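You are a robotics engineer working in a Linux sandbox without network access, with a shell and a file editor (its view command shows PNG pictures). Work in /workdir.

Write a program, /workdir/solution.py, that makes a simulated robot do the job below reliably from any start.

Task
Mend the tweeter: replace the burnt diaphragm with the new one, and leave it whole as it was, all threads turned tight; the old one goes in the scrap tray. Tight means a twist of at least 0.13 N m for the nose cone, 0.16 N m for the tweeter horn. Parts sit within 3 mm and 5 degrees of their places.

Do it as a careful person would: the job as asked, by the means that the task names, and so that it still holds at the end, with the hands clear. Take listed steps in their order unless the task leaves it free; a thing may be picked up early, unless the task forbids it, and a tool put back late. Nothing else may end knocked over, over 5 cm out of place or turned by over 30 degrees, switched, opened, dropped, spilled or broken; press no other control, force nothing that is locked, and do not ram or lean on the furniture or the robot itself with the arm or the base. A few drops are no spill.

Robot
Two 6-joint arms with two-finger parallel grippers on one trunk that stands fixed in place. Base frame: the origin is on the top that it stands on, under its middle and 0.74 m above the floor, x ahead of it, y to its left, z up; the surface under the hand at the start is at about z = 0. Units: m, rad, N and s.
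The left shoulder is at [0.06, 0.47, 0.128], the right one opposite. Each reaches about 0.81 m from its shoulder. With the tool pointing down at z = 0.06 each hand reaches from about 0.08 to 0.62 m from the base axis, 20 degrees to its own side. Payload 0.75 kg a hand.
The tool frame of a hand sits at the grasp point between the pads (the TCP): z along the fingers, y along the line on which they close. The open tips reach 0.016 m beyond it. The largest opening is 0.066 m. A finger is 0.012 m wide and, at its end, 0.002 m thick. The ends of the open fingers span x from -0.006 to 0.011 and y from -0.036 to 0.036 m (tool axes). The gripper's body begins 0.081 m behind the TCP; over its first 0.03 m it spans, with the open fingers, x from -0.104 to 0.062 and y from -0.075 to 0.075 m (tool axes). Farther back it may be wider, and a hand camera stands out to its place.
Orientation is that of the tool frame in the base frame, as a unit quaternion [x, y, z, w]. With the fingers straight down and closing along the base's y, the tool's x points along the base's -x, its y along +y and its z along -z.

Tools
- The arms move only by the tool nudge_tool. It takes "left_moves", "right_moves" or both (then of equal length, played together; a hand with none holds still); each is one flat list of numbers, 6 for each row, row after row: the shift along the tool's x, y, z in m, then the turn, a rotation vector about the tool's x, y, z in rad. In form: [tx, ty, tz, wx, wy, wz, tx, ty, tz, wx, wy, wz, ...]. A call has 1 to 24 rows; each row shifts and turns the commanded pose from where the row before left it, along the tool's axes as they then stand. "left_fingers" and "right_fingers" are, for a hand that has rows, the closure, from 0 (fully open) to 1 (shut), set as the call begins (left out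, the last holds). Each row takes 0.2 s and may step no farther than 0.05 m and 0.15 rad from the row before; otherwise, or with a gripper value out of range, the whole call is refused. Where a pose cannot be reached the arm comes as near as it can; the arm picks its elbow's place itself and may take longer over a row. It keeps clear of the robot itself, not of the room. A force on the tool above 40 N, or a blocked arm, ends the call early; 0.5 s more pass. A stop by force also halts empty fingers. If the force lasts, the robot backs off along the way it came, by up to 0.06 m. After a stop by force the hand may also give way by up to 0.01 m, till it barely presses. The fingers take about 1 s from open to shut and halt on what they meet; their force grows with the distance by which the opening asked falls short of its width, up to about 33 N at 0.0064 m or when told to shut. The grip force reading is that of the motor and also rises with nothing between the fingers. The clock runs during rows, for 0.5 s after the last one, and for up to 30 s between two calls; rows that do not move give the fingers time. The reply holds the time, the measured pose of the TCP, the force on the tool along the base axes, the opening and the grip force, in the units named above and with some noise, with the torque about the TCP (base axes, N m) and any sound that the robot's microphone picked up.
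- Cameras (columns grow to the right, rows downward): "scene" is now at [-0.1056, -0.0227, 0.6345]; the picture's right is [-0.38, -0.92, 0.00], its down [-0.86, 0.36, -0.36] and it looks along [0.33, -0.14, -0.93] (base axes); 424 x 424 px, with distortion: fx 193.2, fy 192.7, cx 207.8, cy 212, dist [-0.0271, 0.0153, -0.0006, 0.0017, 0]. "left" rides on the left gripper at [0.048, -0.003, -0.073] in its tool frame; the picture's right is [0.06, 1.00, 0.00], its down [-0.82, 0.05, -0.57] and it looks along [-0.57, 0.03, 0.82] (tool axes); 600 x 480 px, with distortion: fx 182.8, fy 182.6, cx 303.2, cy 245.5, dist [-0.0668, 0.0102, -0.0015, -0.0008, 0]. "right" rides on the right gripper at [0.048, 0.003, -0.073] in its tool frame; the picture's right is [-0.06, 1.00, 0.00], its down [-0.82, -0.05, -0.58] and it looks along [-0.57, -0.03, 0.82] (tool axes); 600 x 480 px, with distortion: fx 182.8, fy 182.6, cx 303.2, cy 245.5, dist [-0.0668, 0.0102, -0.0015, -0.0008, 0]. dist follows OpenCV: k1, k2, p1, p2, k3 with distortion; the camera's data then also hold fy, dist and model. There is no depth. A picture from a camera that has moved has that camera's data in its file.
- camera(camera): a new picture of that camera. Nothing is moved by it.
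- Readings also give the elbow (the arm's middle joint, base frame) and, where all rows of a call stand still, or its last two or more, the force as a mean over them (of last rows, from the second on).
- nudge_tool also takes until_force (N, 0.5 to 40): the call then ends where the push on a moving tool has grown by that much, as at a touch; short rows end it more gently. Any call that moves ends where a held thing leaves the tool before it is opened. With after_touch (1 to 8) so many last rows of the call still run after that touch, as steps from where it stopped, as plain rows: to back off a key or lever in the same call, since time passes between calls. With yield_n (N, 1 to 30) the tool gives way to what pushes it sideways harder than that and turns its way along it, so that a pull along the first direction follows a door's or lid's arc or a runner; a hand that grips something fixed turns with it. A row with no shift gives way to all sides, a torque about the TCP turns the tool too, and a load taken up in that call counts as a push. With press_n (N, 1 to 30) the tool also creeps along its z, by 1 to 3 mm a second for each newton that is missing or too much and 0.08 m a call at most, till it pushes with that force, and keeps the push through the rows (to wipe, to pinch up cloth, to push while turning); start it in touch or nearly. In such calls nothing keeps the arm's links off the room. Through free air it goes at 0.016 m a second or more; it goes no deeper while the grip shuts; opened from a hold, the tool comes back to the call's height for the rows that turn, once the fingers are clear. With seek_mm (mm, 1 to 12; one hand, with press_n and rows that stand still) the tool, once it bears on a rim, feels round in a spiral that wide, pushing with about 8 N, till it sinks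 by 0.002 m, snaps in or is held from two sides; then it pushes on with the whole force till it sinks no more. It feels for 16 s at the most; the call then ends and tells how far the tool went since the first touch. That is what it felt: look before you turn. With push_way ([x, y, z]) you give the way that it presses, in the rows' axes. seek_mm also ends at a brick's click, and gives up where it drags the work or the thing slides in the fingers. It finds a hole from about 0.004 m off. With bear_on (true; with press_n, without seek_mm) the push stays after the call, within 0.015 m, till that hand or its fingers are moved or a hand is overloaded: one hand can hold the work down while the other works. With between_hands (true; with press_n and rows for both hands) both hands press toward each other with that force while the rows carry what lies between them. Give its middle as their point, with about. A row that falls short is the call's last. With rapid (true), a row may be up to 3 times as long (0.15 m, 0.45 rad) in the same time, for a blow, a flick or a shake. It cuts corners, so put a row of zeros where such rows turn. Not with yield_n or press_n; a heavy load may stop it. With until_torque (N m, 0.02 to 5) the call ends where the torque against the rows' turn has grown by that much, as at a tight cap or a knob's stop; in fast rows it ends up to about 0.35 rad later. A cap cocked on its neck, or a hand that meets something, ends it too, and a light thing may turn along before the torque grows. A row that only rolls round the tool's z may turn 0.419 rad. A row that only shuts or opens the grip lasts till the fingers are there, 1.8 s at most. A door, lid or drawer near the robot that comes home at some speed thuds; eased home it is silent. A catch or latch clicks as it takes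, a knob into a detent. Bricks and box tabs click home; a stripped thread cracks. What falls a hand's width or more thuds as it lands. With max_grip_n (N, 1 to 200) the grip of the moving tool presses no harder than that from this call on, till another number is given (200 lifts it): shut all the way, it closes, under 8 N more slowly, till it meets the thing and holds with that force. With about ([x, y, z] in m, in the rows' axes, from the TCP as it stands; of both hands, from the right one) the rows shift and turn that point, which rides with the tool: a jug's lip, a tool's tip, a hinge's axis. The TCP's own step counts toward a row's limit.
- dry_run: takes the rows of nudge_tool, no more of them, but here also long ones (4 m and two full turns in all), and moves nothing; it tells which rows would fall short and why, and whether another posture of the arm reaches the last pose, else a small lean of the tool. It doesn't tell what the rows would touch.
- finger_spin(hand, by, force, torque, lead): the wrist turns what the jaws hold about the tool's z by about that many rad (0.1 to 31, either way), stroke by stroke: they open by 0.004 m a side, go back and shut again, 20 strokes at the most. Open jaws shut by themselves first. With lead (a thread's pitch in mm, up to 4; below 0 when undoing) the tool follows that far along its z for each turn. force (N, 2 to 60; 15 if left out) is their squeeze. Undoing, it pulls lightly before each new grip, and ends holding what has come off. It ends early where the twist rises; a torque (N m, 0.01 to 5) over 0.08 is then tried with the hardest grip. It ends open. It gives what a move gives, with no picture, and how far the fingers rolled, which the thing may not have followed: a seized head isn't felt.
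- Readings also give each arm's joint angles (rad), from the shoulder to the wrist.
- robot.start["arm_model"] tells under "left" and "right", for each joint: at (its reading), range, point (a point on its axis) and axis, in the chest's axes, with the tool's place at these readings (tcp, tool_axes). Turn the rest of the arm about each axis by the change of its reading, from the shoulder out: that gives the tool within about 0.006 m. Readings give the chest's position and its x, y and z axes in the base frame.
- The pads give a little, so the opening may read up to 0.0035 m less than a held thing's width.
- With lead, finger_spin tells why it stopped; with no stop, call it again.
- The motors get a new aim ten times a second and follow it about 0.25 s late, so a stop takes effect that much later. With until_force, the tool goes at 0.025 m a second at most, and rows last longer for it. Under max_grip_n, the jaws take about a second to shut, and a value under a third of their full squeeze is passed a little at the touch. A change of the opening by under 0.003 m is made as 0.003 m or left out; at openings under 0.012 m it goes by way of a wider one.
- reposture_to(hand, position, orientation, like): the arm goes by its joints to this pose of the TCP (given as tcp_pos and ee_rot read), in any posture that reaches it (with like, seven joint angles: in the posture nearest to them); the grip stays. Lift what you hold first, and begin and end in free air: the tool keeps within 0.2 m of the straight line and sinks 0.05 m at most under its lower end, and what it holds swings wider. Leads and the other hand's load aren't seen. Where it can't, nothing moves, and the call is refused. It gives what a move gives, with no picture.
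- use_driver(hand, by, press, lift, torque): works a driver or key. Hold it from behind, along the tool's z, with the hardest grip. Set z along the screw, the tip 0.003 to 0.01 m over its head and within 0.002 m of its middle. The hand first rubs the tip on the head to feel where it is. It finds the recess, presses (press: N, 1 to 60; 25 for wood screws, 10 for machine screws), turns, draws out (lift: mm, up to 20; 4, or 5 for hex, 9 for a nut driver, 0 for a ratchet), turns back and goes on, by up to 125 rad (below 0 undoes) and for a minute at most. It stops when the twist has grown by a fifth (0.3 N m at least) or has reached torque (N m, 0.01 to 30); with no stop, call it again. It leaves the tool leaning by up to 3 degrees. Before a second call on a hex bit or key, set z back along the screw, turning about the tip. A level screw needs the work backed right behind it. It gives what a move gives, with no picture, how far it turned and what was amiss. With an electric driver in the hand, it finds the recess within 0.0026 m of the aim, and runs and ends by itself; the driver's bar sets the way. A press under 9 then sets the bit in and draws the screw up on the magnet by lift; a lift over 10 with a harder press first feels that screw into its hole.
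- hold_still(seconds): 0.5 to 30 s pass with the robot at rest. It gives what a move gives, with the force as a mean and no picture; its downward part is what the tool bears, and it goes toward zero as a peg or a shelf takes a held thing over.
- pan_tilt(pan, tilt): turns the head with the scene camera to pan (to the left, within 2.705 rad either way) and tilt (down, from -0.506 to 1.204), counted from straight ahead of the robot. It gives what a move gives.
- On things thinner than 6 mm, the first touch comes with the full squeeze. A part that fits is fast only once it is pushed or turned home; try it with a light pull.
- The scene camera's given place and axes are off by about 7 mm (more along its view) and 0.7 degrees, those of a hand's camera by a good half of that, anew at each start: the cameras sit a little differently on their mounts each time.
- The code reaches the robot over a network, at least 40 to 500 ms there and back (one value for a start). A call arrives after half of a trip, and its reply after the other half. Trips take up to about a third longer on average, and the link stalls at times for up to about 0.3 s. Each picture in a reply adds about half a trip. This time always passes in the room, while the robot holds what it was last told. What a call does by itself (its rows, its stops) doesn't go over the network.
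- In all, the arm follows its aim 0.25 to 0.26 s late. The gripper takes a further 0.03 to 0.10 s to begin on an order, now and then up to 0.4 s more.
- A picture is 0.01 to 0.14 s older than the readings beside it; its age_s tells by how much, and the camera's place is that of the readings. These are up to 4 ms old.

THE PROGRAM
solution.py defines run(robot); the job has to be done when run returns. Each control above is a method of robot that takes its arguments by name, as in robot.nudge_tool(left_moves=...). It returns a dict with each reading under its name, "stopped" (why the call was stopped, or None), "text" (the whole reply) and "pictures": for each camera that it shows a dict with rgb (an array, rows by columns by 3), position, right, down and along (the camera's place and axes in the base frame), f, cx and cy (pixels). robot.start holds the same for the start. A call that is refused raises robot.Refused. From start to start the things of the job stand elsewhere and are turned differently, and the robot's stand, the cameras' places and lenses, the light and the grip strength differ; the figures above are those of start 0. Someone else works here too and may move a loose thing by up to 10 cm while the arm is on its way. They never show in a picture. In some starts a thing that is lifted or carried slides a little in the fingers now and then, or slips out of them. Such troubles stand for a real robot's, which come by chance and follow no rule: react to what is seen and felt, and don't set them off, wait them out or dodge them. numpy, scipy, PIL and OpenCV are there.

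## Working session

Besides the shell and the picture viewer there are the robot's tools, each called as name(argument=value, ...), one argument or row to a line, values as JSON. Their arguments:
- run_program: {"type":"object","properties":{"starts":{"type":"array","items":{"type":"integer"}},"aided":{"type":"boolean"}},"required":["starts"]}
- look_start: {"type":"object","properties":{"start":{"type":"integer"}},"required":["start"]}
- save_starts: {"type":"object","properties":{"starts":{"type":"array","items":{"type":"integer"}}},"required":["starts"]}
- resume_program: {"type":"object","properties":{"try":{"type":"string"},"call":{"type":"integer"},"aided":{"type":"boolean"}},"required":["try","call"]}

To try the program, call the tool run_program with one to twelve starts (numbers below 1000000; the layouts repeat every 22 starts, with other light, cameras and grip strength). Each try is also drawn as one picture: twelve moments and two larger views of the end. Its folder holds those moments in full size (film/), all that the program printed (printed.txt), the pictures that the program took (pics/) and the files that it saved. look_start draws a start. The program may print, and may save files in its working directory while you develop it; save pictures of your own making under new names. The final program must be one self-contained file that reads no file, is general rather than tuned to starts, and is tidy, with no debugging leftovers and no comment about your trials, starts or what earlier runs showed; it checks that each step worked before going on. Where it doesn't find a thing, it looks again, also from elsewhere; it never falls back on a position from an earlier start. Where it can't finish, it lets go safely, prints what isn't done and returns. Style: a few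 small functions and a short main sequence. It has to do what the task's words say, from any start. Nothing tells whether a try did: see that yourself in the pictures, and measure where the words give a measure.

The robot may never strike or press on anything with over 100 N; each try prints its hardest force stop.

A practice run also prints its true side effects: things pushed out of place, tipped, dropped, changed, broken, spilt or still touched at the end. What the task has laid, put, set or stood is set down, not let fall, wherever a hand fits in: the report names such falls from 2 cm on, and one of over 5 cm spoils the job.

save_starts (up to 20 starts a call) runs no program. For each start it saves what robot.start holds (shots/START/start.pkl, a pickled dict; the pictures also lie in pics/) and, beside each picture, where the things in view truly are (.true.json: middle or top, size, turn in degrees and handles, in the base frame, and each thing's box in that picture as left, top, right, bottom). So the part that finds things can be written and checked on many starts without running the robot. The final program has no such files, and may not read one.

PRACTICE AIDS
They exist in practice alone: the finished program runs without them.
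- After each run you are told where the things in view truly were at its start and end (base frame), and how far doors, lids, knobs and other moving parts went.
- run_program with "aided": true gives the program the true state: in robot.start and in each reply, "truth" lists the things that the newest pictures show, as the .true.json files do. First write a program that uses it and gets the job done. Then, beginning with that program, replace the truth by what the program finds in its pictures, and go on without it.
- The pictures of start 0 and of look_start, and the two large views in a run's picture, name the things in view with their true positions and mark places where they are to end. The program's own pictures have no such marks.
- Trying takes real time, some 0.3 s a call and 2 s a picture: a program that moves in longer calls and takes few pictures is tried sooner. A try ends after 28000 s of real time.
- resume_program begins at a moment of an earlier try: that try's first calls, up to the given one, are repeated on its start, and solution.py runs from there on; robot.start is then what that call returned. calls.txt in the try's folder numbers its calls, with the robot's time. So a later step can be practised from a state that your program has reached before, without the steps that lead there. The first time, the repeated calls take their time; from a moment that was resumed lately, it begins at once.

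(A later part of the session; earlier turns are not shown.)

```bash
cd /workdir; cut -c1-250 runs/017_start1/log.txt | awk '$1>256 || $1 !~ /^[0-9]/' | sed -e 's/\(LOOK .* q [0-9.]*\).* at /\1 at /' -e 's/creep.* q6/q6/' -e 's/ F \[.*\] Tz/ Tz/' | awk '{if ($1==p) printf " ;%s", substr($0,4); else printf "\n%s",$0; p=$1}'
```

```text
257 roll4.33 t524.1 r p [-0.2 1.8 84.5] lag [1.9 -0.2 0.3] tilt [0.4 -0.1] q6 1.482 Tz 0.12 w 18.8 32.7   ; magnet [162 -55 37] y-87.0 t0 | cone [-1 -1 83] y-125.0 t0
258 q6 1.58 Tz 0.16 w 18.8 32.6   ; lag -16.2 magnet [162 -55 37] y-87.0 t0 | cone [-1 -1 83] y-125.0 t0
259 q6 1.611 Tz 0.12 w 18.8 33   ; lag -14 magnet [162 -55 37] y-87.0 t0 | cone [-1 -1 83] y-125.0 t0
260 q6 1.71 Tz 0.16 w 18.8 33.4   ; lag -16.6 magnet [162 -55 37] y-87.0 t0 | cone [-1 -1 83] y-125.0 t0
261 q6 1.745 Tz 0.09 w 18.8 33.5   ; lag -10.1 magnet [162 -55 37] y-87.0 t0 | cone [-1 -1 83] y-125.0 t0
262 q6 1.838 Tz 0.1 w 18.8 33.4   ; lag -17.5 magnet [162 -55 37] y-87.0 t0 | cone [-1 -1 83] y-125.0 t0
263 q6 1.939 Tz 0.14 w 18.8 33   ; lag -15.5 magnet [162 -55 37] y-87.0 t0 | cone [-1 -1 83] y-125.0 t0
264 q6 2.051 Tz 0.11 w 18.8 32.9   ; lag -3.6 magnet [162 -55 37] y-87.0 t0 | cone [-1 -1 83] y-125.0 t0
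265 q6 2.143 Tz 0.12 w 18.8 32.6   ; lag -12.9 magnet [162 -55 37] y-87.0 t0 | cone [-1 -1 83] y-125.0 t0
266 q6 2.246 Tz 0.1 w 18.8 32.6   ; lag -9.1 magnet [162 -55 37] y-87.0 t0 | cone [-1 -1 83] y-125.0 t0
267 q6 2.34 Tz 0.1 w 18.8 32.9   ; lag -14.2 magnet [162 -55 37] y-87.0 t0 | cone [-1 -1 83] y-125.0 t0
268 q6 2.44 Tz 0.14 w 18.8 33   ; lag -14.7 magnet [162 -55 37] y-87.0 t0 | cone [-1 -1 83] y-125.0 t0
269 q6 2.55 Tz 0.06 w 18.8 32.8   ; lag -4.8 magnet [162 -55 37] y-87.0 t0 | cone [-1 -1 83] y-125.0 t0
270 q6 2.641 Tz 0.12 w 18.8 32.7   ; lag -16 magnet [162 -55 37] y-87.0 t0 | cone [-1 -1 83] y-125.0 t0
271 q6 2.74 Tz 0.13 w 18.8 32.9   ; lag -16.3 magnet [162 -55 37] y-87.0 t0 | cone [-1 -1 83] y-125.0 t0
272 q6 2.838 Tz 0.1 w 18.8 32.9   ; lag -17.2 magnet [162 -55 37] y-87.0 t0 | cone [-1 -1 83] y-125.0 t0
273 roll-3.84 t549.9 r p [-0.2 3 83.7] lag [1.9 1 -0.5] tilt [0.3 0] q6 -0.983 Tz -0.02 w 36 0  
274 grip t551.2 r p [-0.2 2.4 83.6] lag [1.9 0.4 -0.6] tilt [0.2 -0.1] q6 -0.988 Tz -0.05 w 18.8 33.4  
275 q6 -0.888 Tz 0.11 w 18.8 32.8   ; lag -6.4 magnet [162 -55 37] y-87.0 t0 | cone [-1 -1 83] y-125.0 t0
276 q6 -0.798 Tz 0.11 w 18.8 32.9   ; lag -16.1 magnet [162 -55 37] y-87.0 t0 | cone [-1 -1 83] y-125.0 t0
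277 q6 -0.688 Tz 0.07 w 18.8 32.8   ; lag -6.6 magnet [162 -55 37] y-87.0 t0 | cone [-1 -1 83] y-125.0 t0
278 q6 -0.599 Tz 0.15 w 18.8 32.9   ; lag -15.6 magnet [162 -55 37] y-87.0 t0 | cone [-1 -1 83] y-125.0 t0
279 q6 -0.564 Tz 0.08 w 18.8 32.7   ; lag -11.2 magnet [162 -55 37] y-87.0 t0 | cone [-1 -1 83] y-125.0 t0
280 q6 -0.459 Tz 0.1 w 18.8 32.4   ; lag -6.8 magnet [162 -55 37] y-87.0 t0 | cone [-1 -1 83] y-125.0 t0
281 q6 -0.372 Tz 0.1 w 18.8 33   ; lag -20.2 magnet [162 -55 37] y-87.0 t0 | cone [-1 -1 83] y-125.0 t0
282 q6 -0.274 Tz 0.11 w 18.8 32.8   ; lag -19.7 magnet [162 -55 37] y-87.0 t0 | cone [-1 -1 83] y-125.0 t0
283 q6 -0.159 Tz 0.09 w 18.8 32.5   ; lag -5.1 magnet [162 -55 37] y-87.0 t0 | cone [-1 -1 83] y-125.0 t0
284 q6 -0.066 Tz 0.1 w 18.8 32.6   ; lag -14.4 magnet [162 -55 37] y-87.0 t0 | cone [-1 -1 83] y-125.0 t0
285 q6 0.031 Tz 0.12 w 18.8 33   ; lag -14.8 magnet [162 -55 37] y-87.0 t0 | cone [-1 -1 83] y-125.0 t0
286 q6 0.129 Tz 0.16 w 18.8 32.2   ; lag -17.6 magnet [162 -55 37] y-87.0 t0 | cone [-1 -1 83] y-125.0 t0
287 q6 0.155 Tz 0.11 w 18.8 32.9   ; lag -19.9 magnet [162 -55 37] y-87.0 t0 | cone [-1 -1 83] y-125.0 t0
288 q6 0.262 Tz 0.12 w 18.8 33.2   ; lag -12.8 magnet [162 -55 37] y-87.0 t0 | cone [-1 -1 83] y-125.0 t0
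289 q6 0.363 Tz 0.12 w 18.8 32.9   ; lag -12.5 magnet [162 -55 37] y-87.0 t0 | cone [-1 -1 83] y-125.0 t0
290 q6 0.463 Tz 0.14 w 18.8 33.3   ; lag -12.3 magnet [162 -55 37] y-87.0 t0 | cone [-1 -1 83] y-125.0 t0
291 q6 0.557 Tz 0.12 w 18.8 33   ; lag -18.2 magnet [162 -55 37] y-87.0 t0 | cone [-1 -1 83] y-125.0 t0
292 q6 0.658 Tz 0.14 w 18.8 33   ; lag -17.6 magnet [162 -55 37] y-87.0 t0 | cone [-1 -1 83] y-125.0 t0
293 q6 0.761 Tz 0.12 w 18.8 33   ; lag -14.5 magnet [162 -55 37] y-87.0 t0 | cone [-1 -1 83] y-125.0 t0
294 q6 0.862 Tz 0.16 w 18.8 33.1   ; lag -13.1 magnet [162 -55 37] y-87.0 t0 | cone [-1 -1 83] y-125.0 t0
295 q6 0.885 Tz 0.18 w 18.8 33   ; lag -20.8 magnet [162 -55 37] y-87.0 t0 | cone [-1 -1 83] y-125.0 t0
296 q6 0.916 Tz 0.13 w 18.8 33   ; lag -17.8 magnet [162 -55 37] y-87.0 t0 | cone [-1 -1 83] y-125.0 t0
297 q6 1.014 Tz 0.16 w 18.8 33.3   ; lag -20.1 magnet [162 -55 37] y-87.0 t0 | cone [-1 -1 83] y-125.0 t0
298 q6 1.045 Tz 0.14 w 18.8 33   ; lag -19.9 magnet [162 -55 37] y-87.0 t0 | cone [-1 -1 83] y-125.0 t0
299 q6 1.141 Tz 0.2 w 18.8 33.1   ; lag -21.2 magnet [162 -55 37] y-87.0 t0 | cone [-1 -1 83] y-125.0 t0
300 q6 1.173 Tz 0.18 w 18.8 32.7   ; lag -21.1 magnet [162 -55 37] y-87.0 t0 | cone [-1 -1 83] y-125.0 t0
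301 q6 1.204 Tz 0.25 w 18.8 33.2   ; lag -21.1 magnet [162 -55 37] y-87.0 t0 | cone [-1 -1 83] y-125.0 t0
302 q6 1.236 Tz 0.19 w 18.8 33.5   ; lag -19 magnet [162 -55 37] y-87.0 t0 | cone [-1 -1 83] y-125.0 t0
303 q6 1.267 Tz 0.17 w 18.8 33.3   ; lag -15 magnet [162 -55 37] y-87.0 t0 | cone [-1 -1 83] y-125.0 t0
304 q6 1.297 Tz 0.19 w 18.5 32.9   ; lag -17 magnet [162 -55 37] y-87.0 t0 | cone [-1 -1 83] y-125.0 t0
305 q6 1.328 Tz 0.18 w 18.5 33.2   ; lag -15 magnet [162 -55 37] y-87.0 t0 | cone [-1 -1 83] y-125.0 t0
306 q6 1.36 Tz 0.2 w 18.5 32.8   ; lag -15 magnet [162 -55 37] y-87.0 t0 | cone [-1 -1 83] y-125.0 t0
307 q6 1.386 Tz 0.18 w 18.2 33.3   ; lag -17 magnet [162 -55 37] y-87.0 t0 | cone [-1 -1 83] y-125.0 t0
308 q6 1.421 Tz 0.12 w 18.2 32.7   ; lag -14.9 magnet [162 -55 37] y-87.0 t0 | cone [-1 -1 83] y-125.0 t0
309 q6 1.522 Tz 0.15 w 17.8 32.2   ; lag -12.6 magnet [162 -55 37] y-87.0 t0 | cone [-1 -1 83] y-125.0 t0
310 release t603.4 r p [0.1 1.9 82.9] lag [2.2 -0.1 -1.3] tilt [0.2 0] q6 1.525 Tz 0.05 w 35.6 0   ; magnet [162 -55 37] y-87.0 t0 | cone [-1 -1 83] y-125.0 t0
311 go t605.1 r p [-1.9 -1.4 139.6] lag [-1.9 -1.4 -10.4] tilt [-0.1 -0.4] q6 1.513 Tz -0.07 w 35.6 0  
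312 roll-0.18 t606.0 r p [-1.8 -1.2 141] lag [-1.8 -1.2 -9] tilt [-0.3 -0.5] q6 1.335 Tz -0.03 w 35.6 0.1  
313 go t611.1 r p [225.2 -479.3 69.5] lag [6.1 4 -2.5] tilt [0.1 1.5] q6 -0.227 Tz -0.19 w 65.7 0.6  
314 settle t614.6 r p [224.7 -478.9 69.4] lag [5.6 4.4 -2.6] tilt [0.3 1.5] q6 -0.229 Tz -0.06 w 65.7 0.1  
316 settle t616.5 r p [229.3 -499.5 59.7] lag [0 0 0] tilt [3.3 -1.8] q6 -0.204 Tz -0.03 w 66 1.2 stopped in row 5 (right hand): the force on the tool passed its limit at 42 N (the readings are from after the stop); the commanded pose 
317 settle t620.2 r p [228.8 -498.5 59.1] lag [9.7 -15.2 17.1] tilt [3.3 -1.9] q6 -0.209 Tz 0.1 w 66 1.2  stops so far: 1, the hardest at 42 N
318 settle t621.5 r p [229 -498.5 59.6] lag [0 0 0] tilt [3.3 -1.9] q6 -0.211 Tz 0.03 w 66 1.8 stopped in row 4 (right hand): the force on the tool passed its limit at 46 N (the readings are from after the stop); the commanded pose i
320 grip t624.8 r p [229.9 -498.6 60.2] lag [0.9 -0.1 0.6] tilt [3.6 -2.1] q6 -0.209 Tz 0 w 6.6 27.8  stops so far: 2, the hardest at 46 N
321 horn [223 -522 27] y-111.0 t0
322 go t626.6 r p [215.7 -484 154.4] lag [-3.4 -0.7 -7.6] tilt [-1.2 0.1] q6 -0.197 Tz 0.07 w 5.9 26.8  stops so far: 2, the hardest at 46 N
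323 go t630.9 r p [15.9 -6.7 169.6] lag [0 -4.6 -9.4] tilt [0.6 -1.5] q6 1.325 Tz 0.01 w 5.9 26.6  stops so far: 2, the hardest at 46 N
324 settle t634.4 r p [16.5 -4.1 159.5] lag [0.6 -2 -11.5] tilt [0.5 -1.9] q6 1.328 Tz 0 w 5.9 26  stops so far: 2, the hardest at 46 N
325 LOOK hover q 0.85 at [15.3 -5.5 159.9]
326 settle t638.2 r p [16.7 -2.4 161.7] lag [0.8 -0.2 -0.4] tilt [0.2 -0.2] q6 1.323 Tz 0.02 w 5.9 26.6  stops so far: 2, the hardest at 46 N
327 LOOK hover q 0.86 at [17 -2.8 161.5] ; part at [2.7 -0.5 102] horn [13 -22 122] y-112.0 t13
328 roll-4.17 t641.4 r p [16.3 -2.6 161.6] lag [-0.7 0.2 0.1] tilt [0 -0] q6 -2.841 Tz -0.04 w 5.9 26.4  stops so far: 2, the hardest at 46 N
329 settle t644.9 r p [15.6 -2.3 159.7] lag [-0.3 -0.2 0.6] tilt [0.1 0.1] q6 -2.848 Tz 0.03 w 5.9 26  stops so far: 2, the hardest at 46 N
330 LOOK rolled q 0.82 at [15.6 -2.5 159.9]
331 glide t647.4 r p [17.6 -0.4 145.5] lag [0.7 2.9 12.1] tilt [0.2 0.9] q6 -2.848 Tz 0.07 w 5.9 26.2  stops so far: 2, the hardest at 46 N ; magnet [162 -55 37] y-87.0 t0 | horn [0 14 107] y129.0 t8
332 glide t649.7 r p [21.8 -2.6 123.1] lag [8.5 1.9 16.1] tilt [0.4 0.5] q6 -2.848 Tz 0.01 w 5.3 24.8  stops so far: 2, the hardest at 46 N ; magnet [162 -55 37] y-87.0 t0 | horn [-1 6 88] y136.0 t18
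333 settle t653.2 r p [21.5 -3.4 122.9] lag [5.7 -1.2 5.8] tilt [0.4 0.5] q6 -2.841 Tz 0.08 w 5.3 24.5  stops so far: 2, the hardest at 46 N
334 LOOK low q 0.84 at [22 -2.6 122.8] ; magnet [162 -55 37] y-87.0 t0 | horn [-1 6 87] y136.0 t17
335 glide t655.4 r p [23 -3.3 114.5] lag [9.4 -0.5 13.1] tilt [0.6 0.6] q6 -2.836 Tz 0.08 w 5.6 25.7  stops so far: 2, the hardest at 46 N ; magnet [162 -55 37] y-87.0 t0 | horn [0 5 80] y136.0 t15
336 search t660.5 r p [23.5 -3.9 113.5] lag [7.6 -1.8 12.4] tilt [0.7 1.2] q6 -2.831 Tz 0.12 w 5.6 26.1  stops so far: 2, the hardest at 46 N
337 LOOK on collar q 0.86 at [23.5 -4.2 113.6] ; magnet [162 -55 37] y-87.0 t0 | horn [0 5 79] y136.0 t15
338 roll5.68 t661.9 r p [22.8 -4.6 113.5] lag [0 0 0] tilt [0.9 1.1] q6 -2.683 Tz -0.07 w 5.9 17.9 stopped in row 3 (right hand): the torque grew by the amount asked; the commanded pose is now the measured one stops so far: 2, the ha ; magnet [160 -48 37] y-90.0 t0 | horn [4 3 79] y126.0 t13
339 roll-0.17 t664.2 r p [23 -5.2 113.6] lag [0.2 -0.6 0.1] tilt [0.9 1] q6 -2.85 Tz -0.05 w 66 0  stops so far: 2, the hardest at 46 N
340 LOOK stroke q 0.92 at [24.6 -9.9 113.5] ; magnet [160 -48 37] y-90.0 t0 | horn [0 0 72] y130.0 t0
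341 grip t667.2 r p [24.8 -9.2 114.4] lag [0 0 0] tilt [0.6 1.1] q6 -2.857 Tz -0.05 w 0 10.1 stopped in row 1 (right hand): the held thing left the tool; the commanded pose is now the measured one stops so far: 2, the hardest at 46 N
342 roll5.71 t671.0 r p [25.1 -8.6 114.2] lag [0.3 0.5 1.2] tilt [0.9 1.3] q6 2.838 Tz 0.03 w 0 10.3  stops so far: 2, the hardest at 46 N ; magnet [160 -48 37] y-90.0 t0 | horn [0 0 72] y126.0 t0
343 roll-5.69 t676.1 r p [24.3 -9.1 115.1] lag [-0.5 0 2.1] tilt [0.7 1.2] q6 -2.827 Tz -0.02 w 66 0.1  stops so far: 2, the hardest at 46 N
344 LOOK stroke q 0.94 at [24.5 -9.6 115.1] ; magnet [160 -49 37] y-90.0 t0 | horn [0 0 72] y130.0 t0
345 grip t679.3 r p [24.5 -9.8 114.9] lag [-0.5 -0.2 1.9] tilt [0.6 1] q6 -2.833 Tz -0.01 w 0 11.5  stops so far: 2, the hardest at 46 N
346 roll5.68 t683.1 r p [26 -9 114.2] lag [1 0.6 2.5] tilt [0.8 1.3] q6 2.834 Tz 0.05 w 0 10.8  stops so far: 2, the hardest at 46 N ; magnet [160 -49 37] y-90.0 t0 | horn [0 0 72] y130.0 t0
347 roll-5.68 t688.2 r p [24.3 -9.6 113.9] lag [-0.7 -0 2.2] tilt [0.7 1.2] q6 -2.827 Tz -0.09 w 65.7 0.2  stops so far: 2, the hardest at 46 N
348 LOOK stroke q 0.15 at [24.3 -9.6 113.9] ; magnet [184 -58 37] y-79.0 t0 | horn [0 0 72] y141.0 t0
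349 grip t691.2 r p [27.6 -9.7 114.4] lag [2.6 -0.1 2.7] tilt [0.8 1.3] q6 -2.838 Tz -0.04 w 0 26.2  stops so far: 2, the hardest at 46 N
350 roll5.69 t697.5 r p [26.6 -10.6 113.4] lag [1.6 -1 2.6] tilt [0.8 1.2] q6 0.744 Tz 0.07 w 0 25.6  stops so far: 2, the hardest at 46 N
351 roll5.69 t701.0 r p [26.5 -10.2 113.4] lag [1.5 -0.7 3.1] tilt [0.8 1.2] q6 2.845 Tz 0.09 w 0 25.6  stops so far: 2, the hardest at 46 N ; magnet [184 -58 37] y-79.0 t0 | horn [0 0 72] y141.0 t0
352 roll-3.85 t705.2 r p [27.1 -10.2 113.9] lag [2.1 -0.7 3.6] tilt [1 1.4] q6 -0.981 Tz -0.09 w 66 0.1  stops so far: 2, the hardest at 46 N
353 grip t708.3 r p [14.5 -10.2 112.7] lag [-10.5 -0.7 2.4] tilt [-0.2 0.6] q6 -0.993 Tz -0.19 w 3 33  stops so far: 2, the hardest at 46 N
354 q6 -0.965 Tz 0.01 w 3 33  stops so far: 2, the hardest at 46 N ; lag -11.6 magnet [196 -46 37] y-83.0 t0 | horn [0 0 72] y137.0 t0
355 q6 -0.871 Tz 0.06 w 0 18.1 stopped in row 3 (right hand): the held thing left the tool; the commanded pose is now the measured one stops so far: 2, the hardest at 46 N  ; lag 0 magnet [197 -45 37] y-83.0 t0 | horn [0 0 72] y137.0 t0
356 q6 -0.773 Tz 0.02 w 0 18.5  stops so far: 2, the hardest at 46 N ; lag -0.5 magnet [197 -45 37] y-83.0 t0 | horn [0 0 72] y137.0 t0
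357 q6 -0.677 Tz 0.09 w 0 18.4  stops so far: 2, the hardest at 46 N ; lag -3.4 magnet [197 -45 37] y-83.0 t0 | horn [0 0 72] y137.0 t0
358 q6 -0.574 Tz 0.06 w 0 18.3  stops so far: 2, the hardest at 46 N ; lag -2.8 magnet [197 -45 37] y-83.0 t0 | horn [0 0 72] y137.0 t0
359 q6 -0.475 Tz 0.08 w 0 18.1  stops so far: 2, the hardest at 46 N ; lag -3.1 magnet [197 -45 37] y-83.0 t0 | horn [0 0 72] y137.0 t0
360 q6 -0.38 Tz 0.09 w 0 18.1  stops so far: 2, the hardest at 46 N ; lag -6.7 magnet [197 -45 37] y-83.0 t0 | horn [0 0 72] y137.0 t0
361 q6 -0.278 Tz 0.02 w 0 17.9  stops so far: 2, the hardest at 46 N ; lag -6.2 magnet [197 -45 37] y-83.0 t0 | horn [0 0 72] y137.0 t0
362 q6 -0.185 Tz 0.06 w 0 18.2  stops so far: 2, the hardest at 46 N ; lag -12.8 magnet [197 -45 37] y-83.0 t0 | horn [0 0 72] y137.0 t0
363 q6 -0.077 Tz 0.07 w 0 17.7  stops so far: 2, the hardest at 46 N ; lag -3.4 magnet [197 -45 37] y-83.0 t0 | horn [0 0 72] y137.0 t0
364 q6 0.026 Tz 0.03 w 0 18.1  stops so far: 2, the hardest at 46 N ; lag -2 magnet [197 -45 37] y-83.0 t0 | horn [0 0 72] y137.0 t0
365 q6 0.127 Tz 0.09 w 0 18.2  stops so far: 2, the hardest at 46 N ; lag 0.1 magnet [197 -45 37] y-83.0 t0 | horn [0 0 72] y137.0 t0
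366 q6 0.223 Tz 0.11 w 0 18.3  stops so far: 2, the hardest at 46 N ; lag -3.8 magnet [197 -45 37] y-83.0 t0 | horn [0 0 72] y137.0 t0
367 q6 0.328 Tz 0.04 w 0 18.3  stops so far: 2, the hardest at 46 N ; lag 2 magnet [197 -45 37] y-83.0 t0 | horn [0 0 72] y137.0 t0
368 q6 0.424 Tz 0.08 w 0 18.4  stops so far: 2, the hardest at 46 N ; lag -2.3 magnet [197 -45 37] y-83.0 t0 | horn [0 0 72] y137.0 t0
369 q6 0.527 Tz 0.06 w 0 18.6  stops so far: 2, the hardest at 46 N ; lag -1.9 magnet [197 -45 37] y-83.0 t0 | horn [0 0 72] y137.0 t0
370 q6 0.623 Tz 0.06 w 0 17.5  stops so far: 2, the hardest at 46 N ; lag -3.8 magnet [197 -45 37] y-83.0 t0 | horn [0 0 72] y137.0 t0
371 q6 0.723 Tz 0.04 w 0 18.1  stops so far: 2, the hardest at 46 N ; lag -5 magnet [197 -45 37] y-83.0 t0 | horn [0 0 72] y137.0 t0
372 q6 0.824 Tz 0.04 w 0 18  stops so far: 2, the hardest at 46 N ; lag -4.2 magnet [197 -45 37] y-83.0 t0 | horn [0 0 72] y137.0 t0
373 q6 0.916 Tz 0.05 w 0 18  stops so far: 2, the hardest at 46 N ; lag -12 magnet [197 -45 37] y-83.0 t0 | horn [0 0 72] y137.0 t0
374 q6 1.021 Tz 0.08 w 0 18.5  stops so far: 2, the hardest at 46 N ; lag -8.7 magnet [197 -45 37] y-83.0 t0 | horn [0 0 72] y137.0 t0
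375 q6 1.119 Tz 0.1 w 0 18.3  stops so far: 2, the hardest at 46 N ; lag -8.2 magnet [197 -45 37] y-83.0 t0 | horn [0 0 72] y137.0 t0
376 q6 1.225 Tz 0.08 w 0 18.5  stops so far: 2, the hardest at 46 N ; lag -3.9 magnet [197 -45 37] y-83.0 t0 | horn [0 0 72] y137.0 t0
377 q6 1.319 Tz 0.07 w 0 18.9  stops so far: 2, the hardest at 46 N ; lag -7.9 magnet [197 -45 37] y-83.0 t0 | horn [0 0 72] y137.0 t0
378 q6 1.422 Tz 0.03 w 0 17.6  stops so far: 2, the hardest at 46 N ; lag -5.7 magnet [197 -45 37] y-83.0 t0 | horn [0 0 72] y137.0 t0
379 q6 1.527 Tz 0.04 w 0 18  stops so far: 2, the hardest at 46 N ; lag -1.1 magnet [197 -45 37] y-83.0 t0 | horn [0 0 72] y137.0 t0
380 q6 1.621 Tz 0.07 w 0 18.4  stops so far: 2, the hardest at 46 N ; lag -6.3 magnet [197 -45 37] y-83.0 t0 | horn [0 0 72] y137.0 t0
381 q6 1.721 Tz 0.06 w 0 18.2  stops so far: 2, the hardest at 46 N ; lag -8.2 magnet [197 -45 37] y-83.0 t0 | horn [0 0 72] y137.0 t0
382 q6 1.813 Tz 0.11 w 0 18.8  stops so far: 2, the hardest at 46 N ; lag -13.7 magnet [197 -45 37] y-83.0 t0 | horn [0 0 72] y137.0 t0
383 q6 1.915 Tz 0.07 w 0 18.5  stops so far: 2, the hardest at 46 N ; lag -11.1 magnet [197 -45 37] y-83.0 t0 | horn [0 0 72] y137.0 t0
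384 q6 2.012 Tz 0.08 w 0 18.4  stops so far: 2, the hardest at 46 N ; lag -15.6 magnet [197 -45 37] y-83.0 t0 | horn [0 0 72] y137.0 t0
385 q6 2.117 Tz 0.11 w 0 18.3  stops so far: 2, the hardest at 46 N ; lag -11.4 magnet [197 -45 37] y-83.0 t0 | horn [0 0 72] y137.0 t0
386 q6 2.218 Tz 0.05 w 0 18  stops so far: 2, the hardest at 46 N ; lag -10.3 magnet [197 -45 37] y-83.0 t0 | horn [0 0 72] y137.0 t0
387 q6 2.321 Tz 0.03 w 0 18.8  stops so far: 2, the hardest at 46 N ; lag -7.2 magnet [197 -45 37] y-83.0 t0 | horn [0 0 72] y137.0 t0
388 q6 2.417 Tz 0.05 w 0 18.6  stops so far: 2, the hardest at 46 N ; lag -9.5 magnet [197 -45 37] y-83.0 t0 | horn [0 0 72] y137.0 t0
389 q6 2.512 Tz 0.08 w 0 18.7  stops so far: 2, the hardest at 46 N ; lag -15.7 magnet [197 -45 37] y-83.0 t0 | horn [0 0 72] y137.0 t0
390 q6 2.618 Tz 0.06 w 0 18.3  stops so far: 2, the hardest at 46 N ; lag -11.2 magnet [197 -45 37] y-83.0 t0 | horn [0 0 72] y137.0 t0
391 q6 2.719 Tz 0.06 w 0 18.2  stops so far: 2, the hardest at 46 N ; lag -8.9 magnet [197 -45 37] y-83.0 t0 | horn [0 0 72] y137.0 t0
392 q6 2.82 Tz 0.07 w 0 18  stops so far: 2, the hardest at 46 N ; lag -8.4 magnet [197 -45 37] y-83.0 t0 | horn [0 0 72] y137.0 t0
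393 roll-3.82 t770.6 r p [23 -8.8 114.4] lag [0.2 -0.4 -0.1] tilt [0.9 1.5] q6 -0.986 Tz -0.09 w 66 0  stops so far: 2, the hardest at 46 N
394 grip t773.3 r p [22.8 -9.3 114.8] lag [0 -0.9 0.3] tilt [0.8 1.3] q6 -0.997 Tz -0.05 w 0 25.5  stops so far: 2, the hardest at 46 N
395 q6 -0.906 Tz 0.05 w 0 25.8  stops so far: 2, the hardest at 46 N ; lag -14 magnet [197 -45 37] y-83.0 t0 | horn [0 0 72] y137.0 t0
396 q6 -0.805 Tz 0.03 w 0 25.2  stops so far: 2, the hardest at 46 N ; lag -11 magnet [197 -45 37] y-83.0 t0 | horn [0 0 72] y137.0 t0
397 q6 -0.702 Tz 0.06 w 0 25.1  stops so far: 2, the hardest at 46 N ; lag -9.5 magnet [197 -45 37] y-83.0 t0 | horn [0 0 72] y137.0 t0
398 q6 -0.597 Tz 0.01 w 0 25.6  stops so far: 2, the hardest at 46 N ; lag -5.6 magnet [197 -45 37] y-83.0 t0 | horn [0 0 72] y137.0 t0
399 q6 -0.504 Tz 0.08 w 0 25.7  stops so far: 2, the hardest at 46 N ; lag -12.8 magnet [197 -45 37] y-83.0 t0 | horn [0 0 72] y137.0 t0
400 q6 -0.403 Tz 0.06 w 0 25.4  stops so far: 2, the hardest at 46 N ; lag -9.4 magnet [197 -45 37] y-83.0 t0 | horn [0 0 72] y137.0 t0
401 q6 -0.304 Tz 0.05 w 0 25.6  stops so far: 2, the hardest at 46 N ; lag -11.7 magnet [197 -45 37] y-83.0 t0 | horn [0 0 72] y137.0 t0
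402 q6 -0.204 Tz 0.05 w 0 26.3  stops so far: 2, the hardest at 46 N ; lag -12.5 magnet [197 -45 37] y-83.0 t0 | horn [0 0 72] y137.0 t0
403 q6 -0.103 Tz 0.08 w 0 26.1  stops so far: 2, the hardest at 46 N ; lag -10.5 magnet [197 -45 37] y-83.0 t0 | horn [0 0 72] y137.0 t0
404 q6 0 Tz 0.04 w 0 25.8  stops so far: 2, the hardest at 46 N ; lag -9.3 magnet [197 -45 37] y-83.0 t0 | horn [0 0 72] y137.0 t0
405 q6 0.094 Tz 0.07 w 0 25.5  stops so far: 2, the hardest at 46 N ; lag -13.2 magnet [197 -45 37] y-83.0 t0 | horn [0 0 72] y137.0 t0
406 release t792.1 r p [22.4 -8.1 114.8] lag [-0.4 0.3 0.3] tilt [0.8 1.7] q6 0.098 Tz 0 w 66 0  stops so far: 2, the hardest at 46 N
407 go t793.4 r p [2.6 -3.7 145.8] lag [2.6 -3.7 -4.2] tilt [-0.1 -0.7] q6 0.134 Tz 0.06 w 66 0  stops so far: 2, the hardest at 46 N
408 LOOK  q 0.2 at [2.6 -3.7 145.8] ; magnet [197 -45 37] y-83.0 t0 | horn [0 0 72] y137.0 t0 | cone [0 0 82] y150.0 t0 | bush [0 0 60] y-85.0 t0 | new [0 0 47] y58.0 t0 ; real seconds 398
```

```bash
cd /workdir; ls dev runs; cat dev/core.py
```

```text
dev:
V.pkl
arm.py
arm2.py
build.py
core.py
e1.py
e10.py
e11.py
e2.py
e3.py
e4.py
e5.py
e6.py
e7.py
e8.py
e9.py
harness.py
lib0.py
mont.py
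show.py
t1.py
t2.py
t3.py
t4.py
t5.py
t6.py
t7.py
t8.py
tp.py
vis0.py
zoom.py

runs:
002_start1
004_start0
005_start0
005_start1
005_start5
006_start1
007_start15
008_start0
008_start15
008_start5
009_start15
010_start1
011_start1
012_start1
012_start11
012_start16
012_start8
013_start1
014_start1
015_start1
016_start1
017_start1
import numpy as np, cv2
from scipy.spatial.transform import Rotation as Rot

# ---------------------------------------------------------------- geometry
def pose(R, p):
    T = np.eye(4)
    T[:3, :3], T[:3, 3] = R, p
    return T
def inv(T): return pose(T[:3, :3].T, -T[:3, :3].T @ T[:3, 3])
def rot(v): return Rot.from_rotvec(v).as_matrix()
def rotvec(R): return Rot.from_matrix(R).as_rotvec()
def apply(T, P): return np.asarray(P) @ T[:3, :3].T + T[:3, 3]
def moved(T, x): return pose(rot(x[3:6]) @ T[:3, :3], T[:3, 3] + x[:3])
def upright(p, yaw=0.): return pose(rot([0, 0, yaw]), p)
def down(p, yaw=0.): return pose(rot([0, 0, yaw]) @ np.diag([-1., 1, -1]), p)
def yaw_of(T): return np.arctan2(-T[0, 1], T[1, 1])
def arcs(r, z, n=36):
    a = (np.arange(n * 5) + .5) * 2 * np.pi / (n * 5)
    return np.c_[r * np.cos(a), r * np.sin(a), np.full(n * 5, z)].reshape(n, 5, 3)
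def segs(a, b, n):
    t = (np.arange(n * 5) + .5) / (n * 5)
    return (np.array(a) + t[:, None] * (np.array(b) - a)).reshape(n, 5, 3)

class Picture:
    def __init__(s, pic):
        s.pic, s.rgb = pic, pic['rgb']
        s.img = cv2.GaussianBlur(np.sqrt(s.rgb.astype(np.float32) + 4), (0, 0), 0.7)
        s.stated = pose(Rot.from_matrix(np.array([pic['right'], pic['down'], pic['along']]).T).as_matrix(), pic['position'])
        s.cam = s.stated
    def project(s, P, cam=None):
        P, c = apply(inv(s.cam if cam is None else cam), P), s.pic
        z = np.maximum(P[..., 2], 1e-3); x, y = P[..., 0] / z, P[..., 1] / z
        k1, k2, p1, p2, k3 = c['dist']; r = np.minimum(x * x + y * y, 9); k = 1 + k1 * r + k2 * r * r + k3 * r ** 3
        return np.stack([c['f'] * (x * k + 2 * p1 * x * y + p2 * (r + 2 * x * x)) + c['cx'],
                         c['fy'] * (y * k + p1 * (r + 2 * y * y) + 2 * p2 * x * y) + c['cy']], -1)
    def sample(s, uv, img=None):
        img = s.img if img is None else img
        shape = uv.shape[:-1]; uv = uv.reshape(shape[0], -1, 2).astype(np.float32)
        return cv2.remap(img, uv[..., 0], uv[..., 1], cv2.INTER_CUBIC, borderMode=cv2.BORDER_REPLICATE).reshape(shape + img.shape[2:])
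    def edges(s, uv, sign, reach):
        t = uv[:, -1] - uv[:, 0]
        n = np.c_[-t[:, 1], t[:, 0]] / (np.linalg.norm(t, axis=1, keepdims=True) + 1e-9)
        d = np.arange(-reach - 1, reach + 1.01, .5)
        prof = s.sample(uv[:, :, None] + d[:, None] * n[:, None, None]).mean(1)
        g, d = prof[:, 2:] - prof[:, :-2], d[1:-1]
        lum = g.mean(-1); hue = np.linalg.norm(g - lum[..., None], axis=-1)
        if sign.ndim == 1: sign = sign[:, None] * np.ones(3) / 3
        e = np.where(sign.any(1)[:, None], np.maximum((g * sign[:, None]).sum(-1), 0), np.hypot(lum, 1.5 * hue))
        peak = np.zeros_like(e, bool); peak[:, 1:-1] = (e[:, 1:-1] >= e[:, 2:]) & (e[:, 1:-1] > e[:, :-2])
        i, k = np.arange(len(e)), np.argmax(peak * e * np.exp(-(d / reach) ** 2), 1).clip(1, len(d) - 2)
        a, b, c = e[i, k - 1], e[i, k], e[i, k + 1]
        ok = peak[i, k] & (uv[:, 2] > 3).all(1) & (uv[:, 2] < np.array(s.rgb.shape[1::-1]) - 4).all(1)
        off = np.where(ok, d[k] + .25 * (a - c) / np.minimum(a - 2 * b + c, -1e-6), 0)
        return uv[:, 2] + off[:, None] * n, n, np.where(ok, b, 0)

def fit(pic, image_of, sign, full, sigma, x=None, reaches=(6, 4, 2, 2)):
    """Fit parameters x so that the pieces image_of(x) lie on edges. Returns x and the share that does."""
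    x = np.zeros(len(sigma)) if x is None else np.array(x, float)
    sigma = np.array(sigma)
    for reach in reaches:
        m, n, strength = pic.edges(image_of(x), sign, reach)
        w = np.minimum(strength / full, 1)
        miss = lambda x: ((image_of(x)[:, 2] - m) * n).sum(1)
        r = miss(x)
        J = np.array([(miss(x + d) - r) / 1e-6 for d in np.eye(len(x)) * 1e-6]).T
        for _ in range(4):
            k = w ** 2 / (1 + (r / max(.4, reach / 4)) ** 2) / .4 ** 2
            dx = -np.linalg.solve(J.T @ (J * k[:, None]) + np.diag(sigma ** -2), J.T @ (k * r) + x / sigma ** 2)
            x, r = x + dx, r + J @ dx
    return x, float(np.mean(w * np.exp(-(r / .8) ** 2)))

def finger_edges(width):
    y, z = width / 2, .0155
    near, far, corner = np.array([.0079, y + .0002, z]), np.array([-.0019, y + .0002, z]), np.array([.0079, y + .0016, z])
    back, inner = np.array([.204, .421, -1]), np.array([-.3535, .094, -1])
    e = np.vstack([segs(corner + .03 * back, corner + .0015 * back, 6), segs(.85 * near + .15 * far, .85 * far + .15 * near, 3),
                   segs(far + .0016 * inner, far + .04 * inner, 8)])
    return np.vstack([e, (e * [1, -1, 1])[:, ::-1]])

def behind_fingers(pic, tool, width, uv):
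    mask = np.zeros(pic.rgb.shape[:2], np.uint8)
    for e in np.split(pic.project(apply(tool, finger_edges(width)[:, 2])), 2):
        ends = [e[0] + 8 * (e[0] - e[5])], e, [e[-1] + 8 * (e[-1] - e[9])]
        cv2.fillPoly(mask, [np.vstack(ends).astype(np.int32)], 255)
    return pic.sample(uv[:, None], cv2.dilate(mask, np.ones((11, 11), np.uint8)))[:, 0] > 0

def behind(eye, P, T, r, z0, z1):
    """Which points P a cylinder with pose T hides from the eye."""
    eye, P = apply(inv(T), eye), apply(inv(T), P)
    t = (np.linspace(z0, z1, 12)[:, None] - P[:, 2]) / (eye[2] - P[:, 2])
    q = P[:, :2] + t[..., None] * (eye[:2] - P[:, :2])
    return ((t > .005) & (t < 1) & (np.linalg.norm(q, axis=-1) < r)).any(0)

BOARD = (.08, .0625, .0125)
def tweeter_edges(eye):
    a, b, z = BOARD
    c = [[a, b, z], [-a, b, z], [-a, -b, z], [a, -b, z]]
    E = [segs(c[i - 1], c[i], 12) for i in range(4)] + [arcs(.0426, .034), arcs(.040, .0358)]
    sign = np.concatenate([np.full(len(e), k) for e, k in zip(E, (0, 0, 0, 0, 1, -1))])
    E = np.vstack(E); P = E[:, 2]
    ok = np.where(sign == 0, ~behind(eye, P, np.eye(4), .046, z, .04), P[:, :2] @ eye[:2] < .05 * .0426)
    return E[ok], sign[ok]

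def fit_tweeter(pic, tool, X, W, width, solids, extra=None, sigma=(.002, .012), starts=(np.zeros(6),), reaches=(6, 4, 2, 2)):
    eye = (tool @ X)[:3, 3]
    E, sign = tweeter_edges(apply(inv(W), eye))
    E = apply(W, E)
    ok = ~np.any([behind(eye, E[:, 2], *s) for s in solids] + [np.zeros(len(E), bool)], 0)
    E, sign = E[ok], sign[ok]
    if extra is not None:
        E, sign = np.vstack([E, apply(W, extra)]), np.r_[sign, np.ones(len(extra))]
    pic.cam = tool @ X
    uv = pic.project(E[:, 2])
    ok = ~behind_fingers(pic, tool, width, uv) & (uv > 4).all(1) & (uv < [595, 475]).all(1)
    E, sign = E[ok], sign[ok]
    if len(E) < 12: return tool, 0, E
    x, q = max((fit(pic, lambda x: pic.project(E, moved(tool, x) @ X), sign, np.where(sign == 0, .2, .6), np.repeat(sigma, 3), x, reaches) for x in starts), key=lambda f: f[1])
    pic.cam = moved(tool, x) @ X
    return moved(tool, x), q, E

def fit_mount(pic, X, width):
    E = finger_edges(width)
    tries = [np.r_[a, 0, b, 0, 0, 0] for a in (-.005, 0, .005) for b in (-.005, 0, .005)]
    x, q = max((fit(pic, lambda x: pic.project(E, moved(X, x)), np.ones(len(E)), 1.2, [.008] * 3 + [.006] * 3, x, (12, 6, 3, 2, 2)) for x in tries), key=lambda f: f[1])
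    return x, q

def jacobian(model, angles):
    T, axes, points = np.eye(4), [], []
    for j in (0, 1, 3, 4, 5, 6):
        a, o = T[:3, :3] @ model['axis'][j], apply(T, model['point'][j])
        R = rot(a * (angles[j] - model['at'][j]))
        T = pose(R, o - R @ o) @ T
        axes.append(a); points.append(o)
    return np.hstack([np.cross(axes, apply(T, model['tcp']) - np.array(points)), axes]).T
def gap(A, B): return np.r_[(B - A)[:3, 3], rotvec(B[:3, :3] @ A[:3, :3].T)]

def outline(profile, eye, n):
    """Pieces along the silhouette of a convex turned body with these (radius, height) points, seen from eye."""
    P = np.vstack([arcs(r, z, 18).reshape(-1, 3) for r, z in profile])
    rays = Rot.align_vectors([[0, 0, -1]], [P.mean(0) - eye])[0].apply(P - eye)
    uv = rays[:, :2] / -rays[:, 2:]
    hull = cv2.convexHull(uv.astype(np.float32), returnPoints=False).ravel()
    hull = np.r_[hull, hull[0]]
    s = np.r_[0, np.cumsum(np.linalg.norm(np.diff(uv[hull], axis=0), axis=1))]
    t = (np.arange(n * 5) + .5) / (n * 5) * s[-1]
    return np.stack([np.interp(t, s, c) for c in P[hull].T], -1).reshape(n, 5, 3)
```

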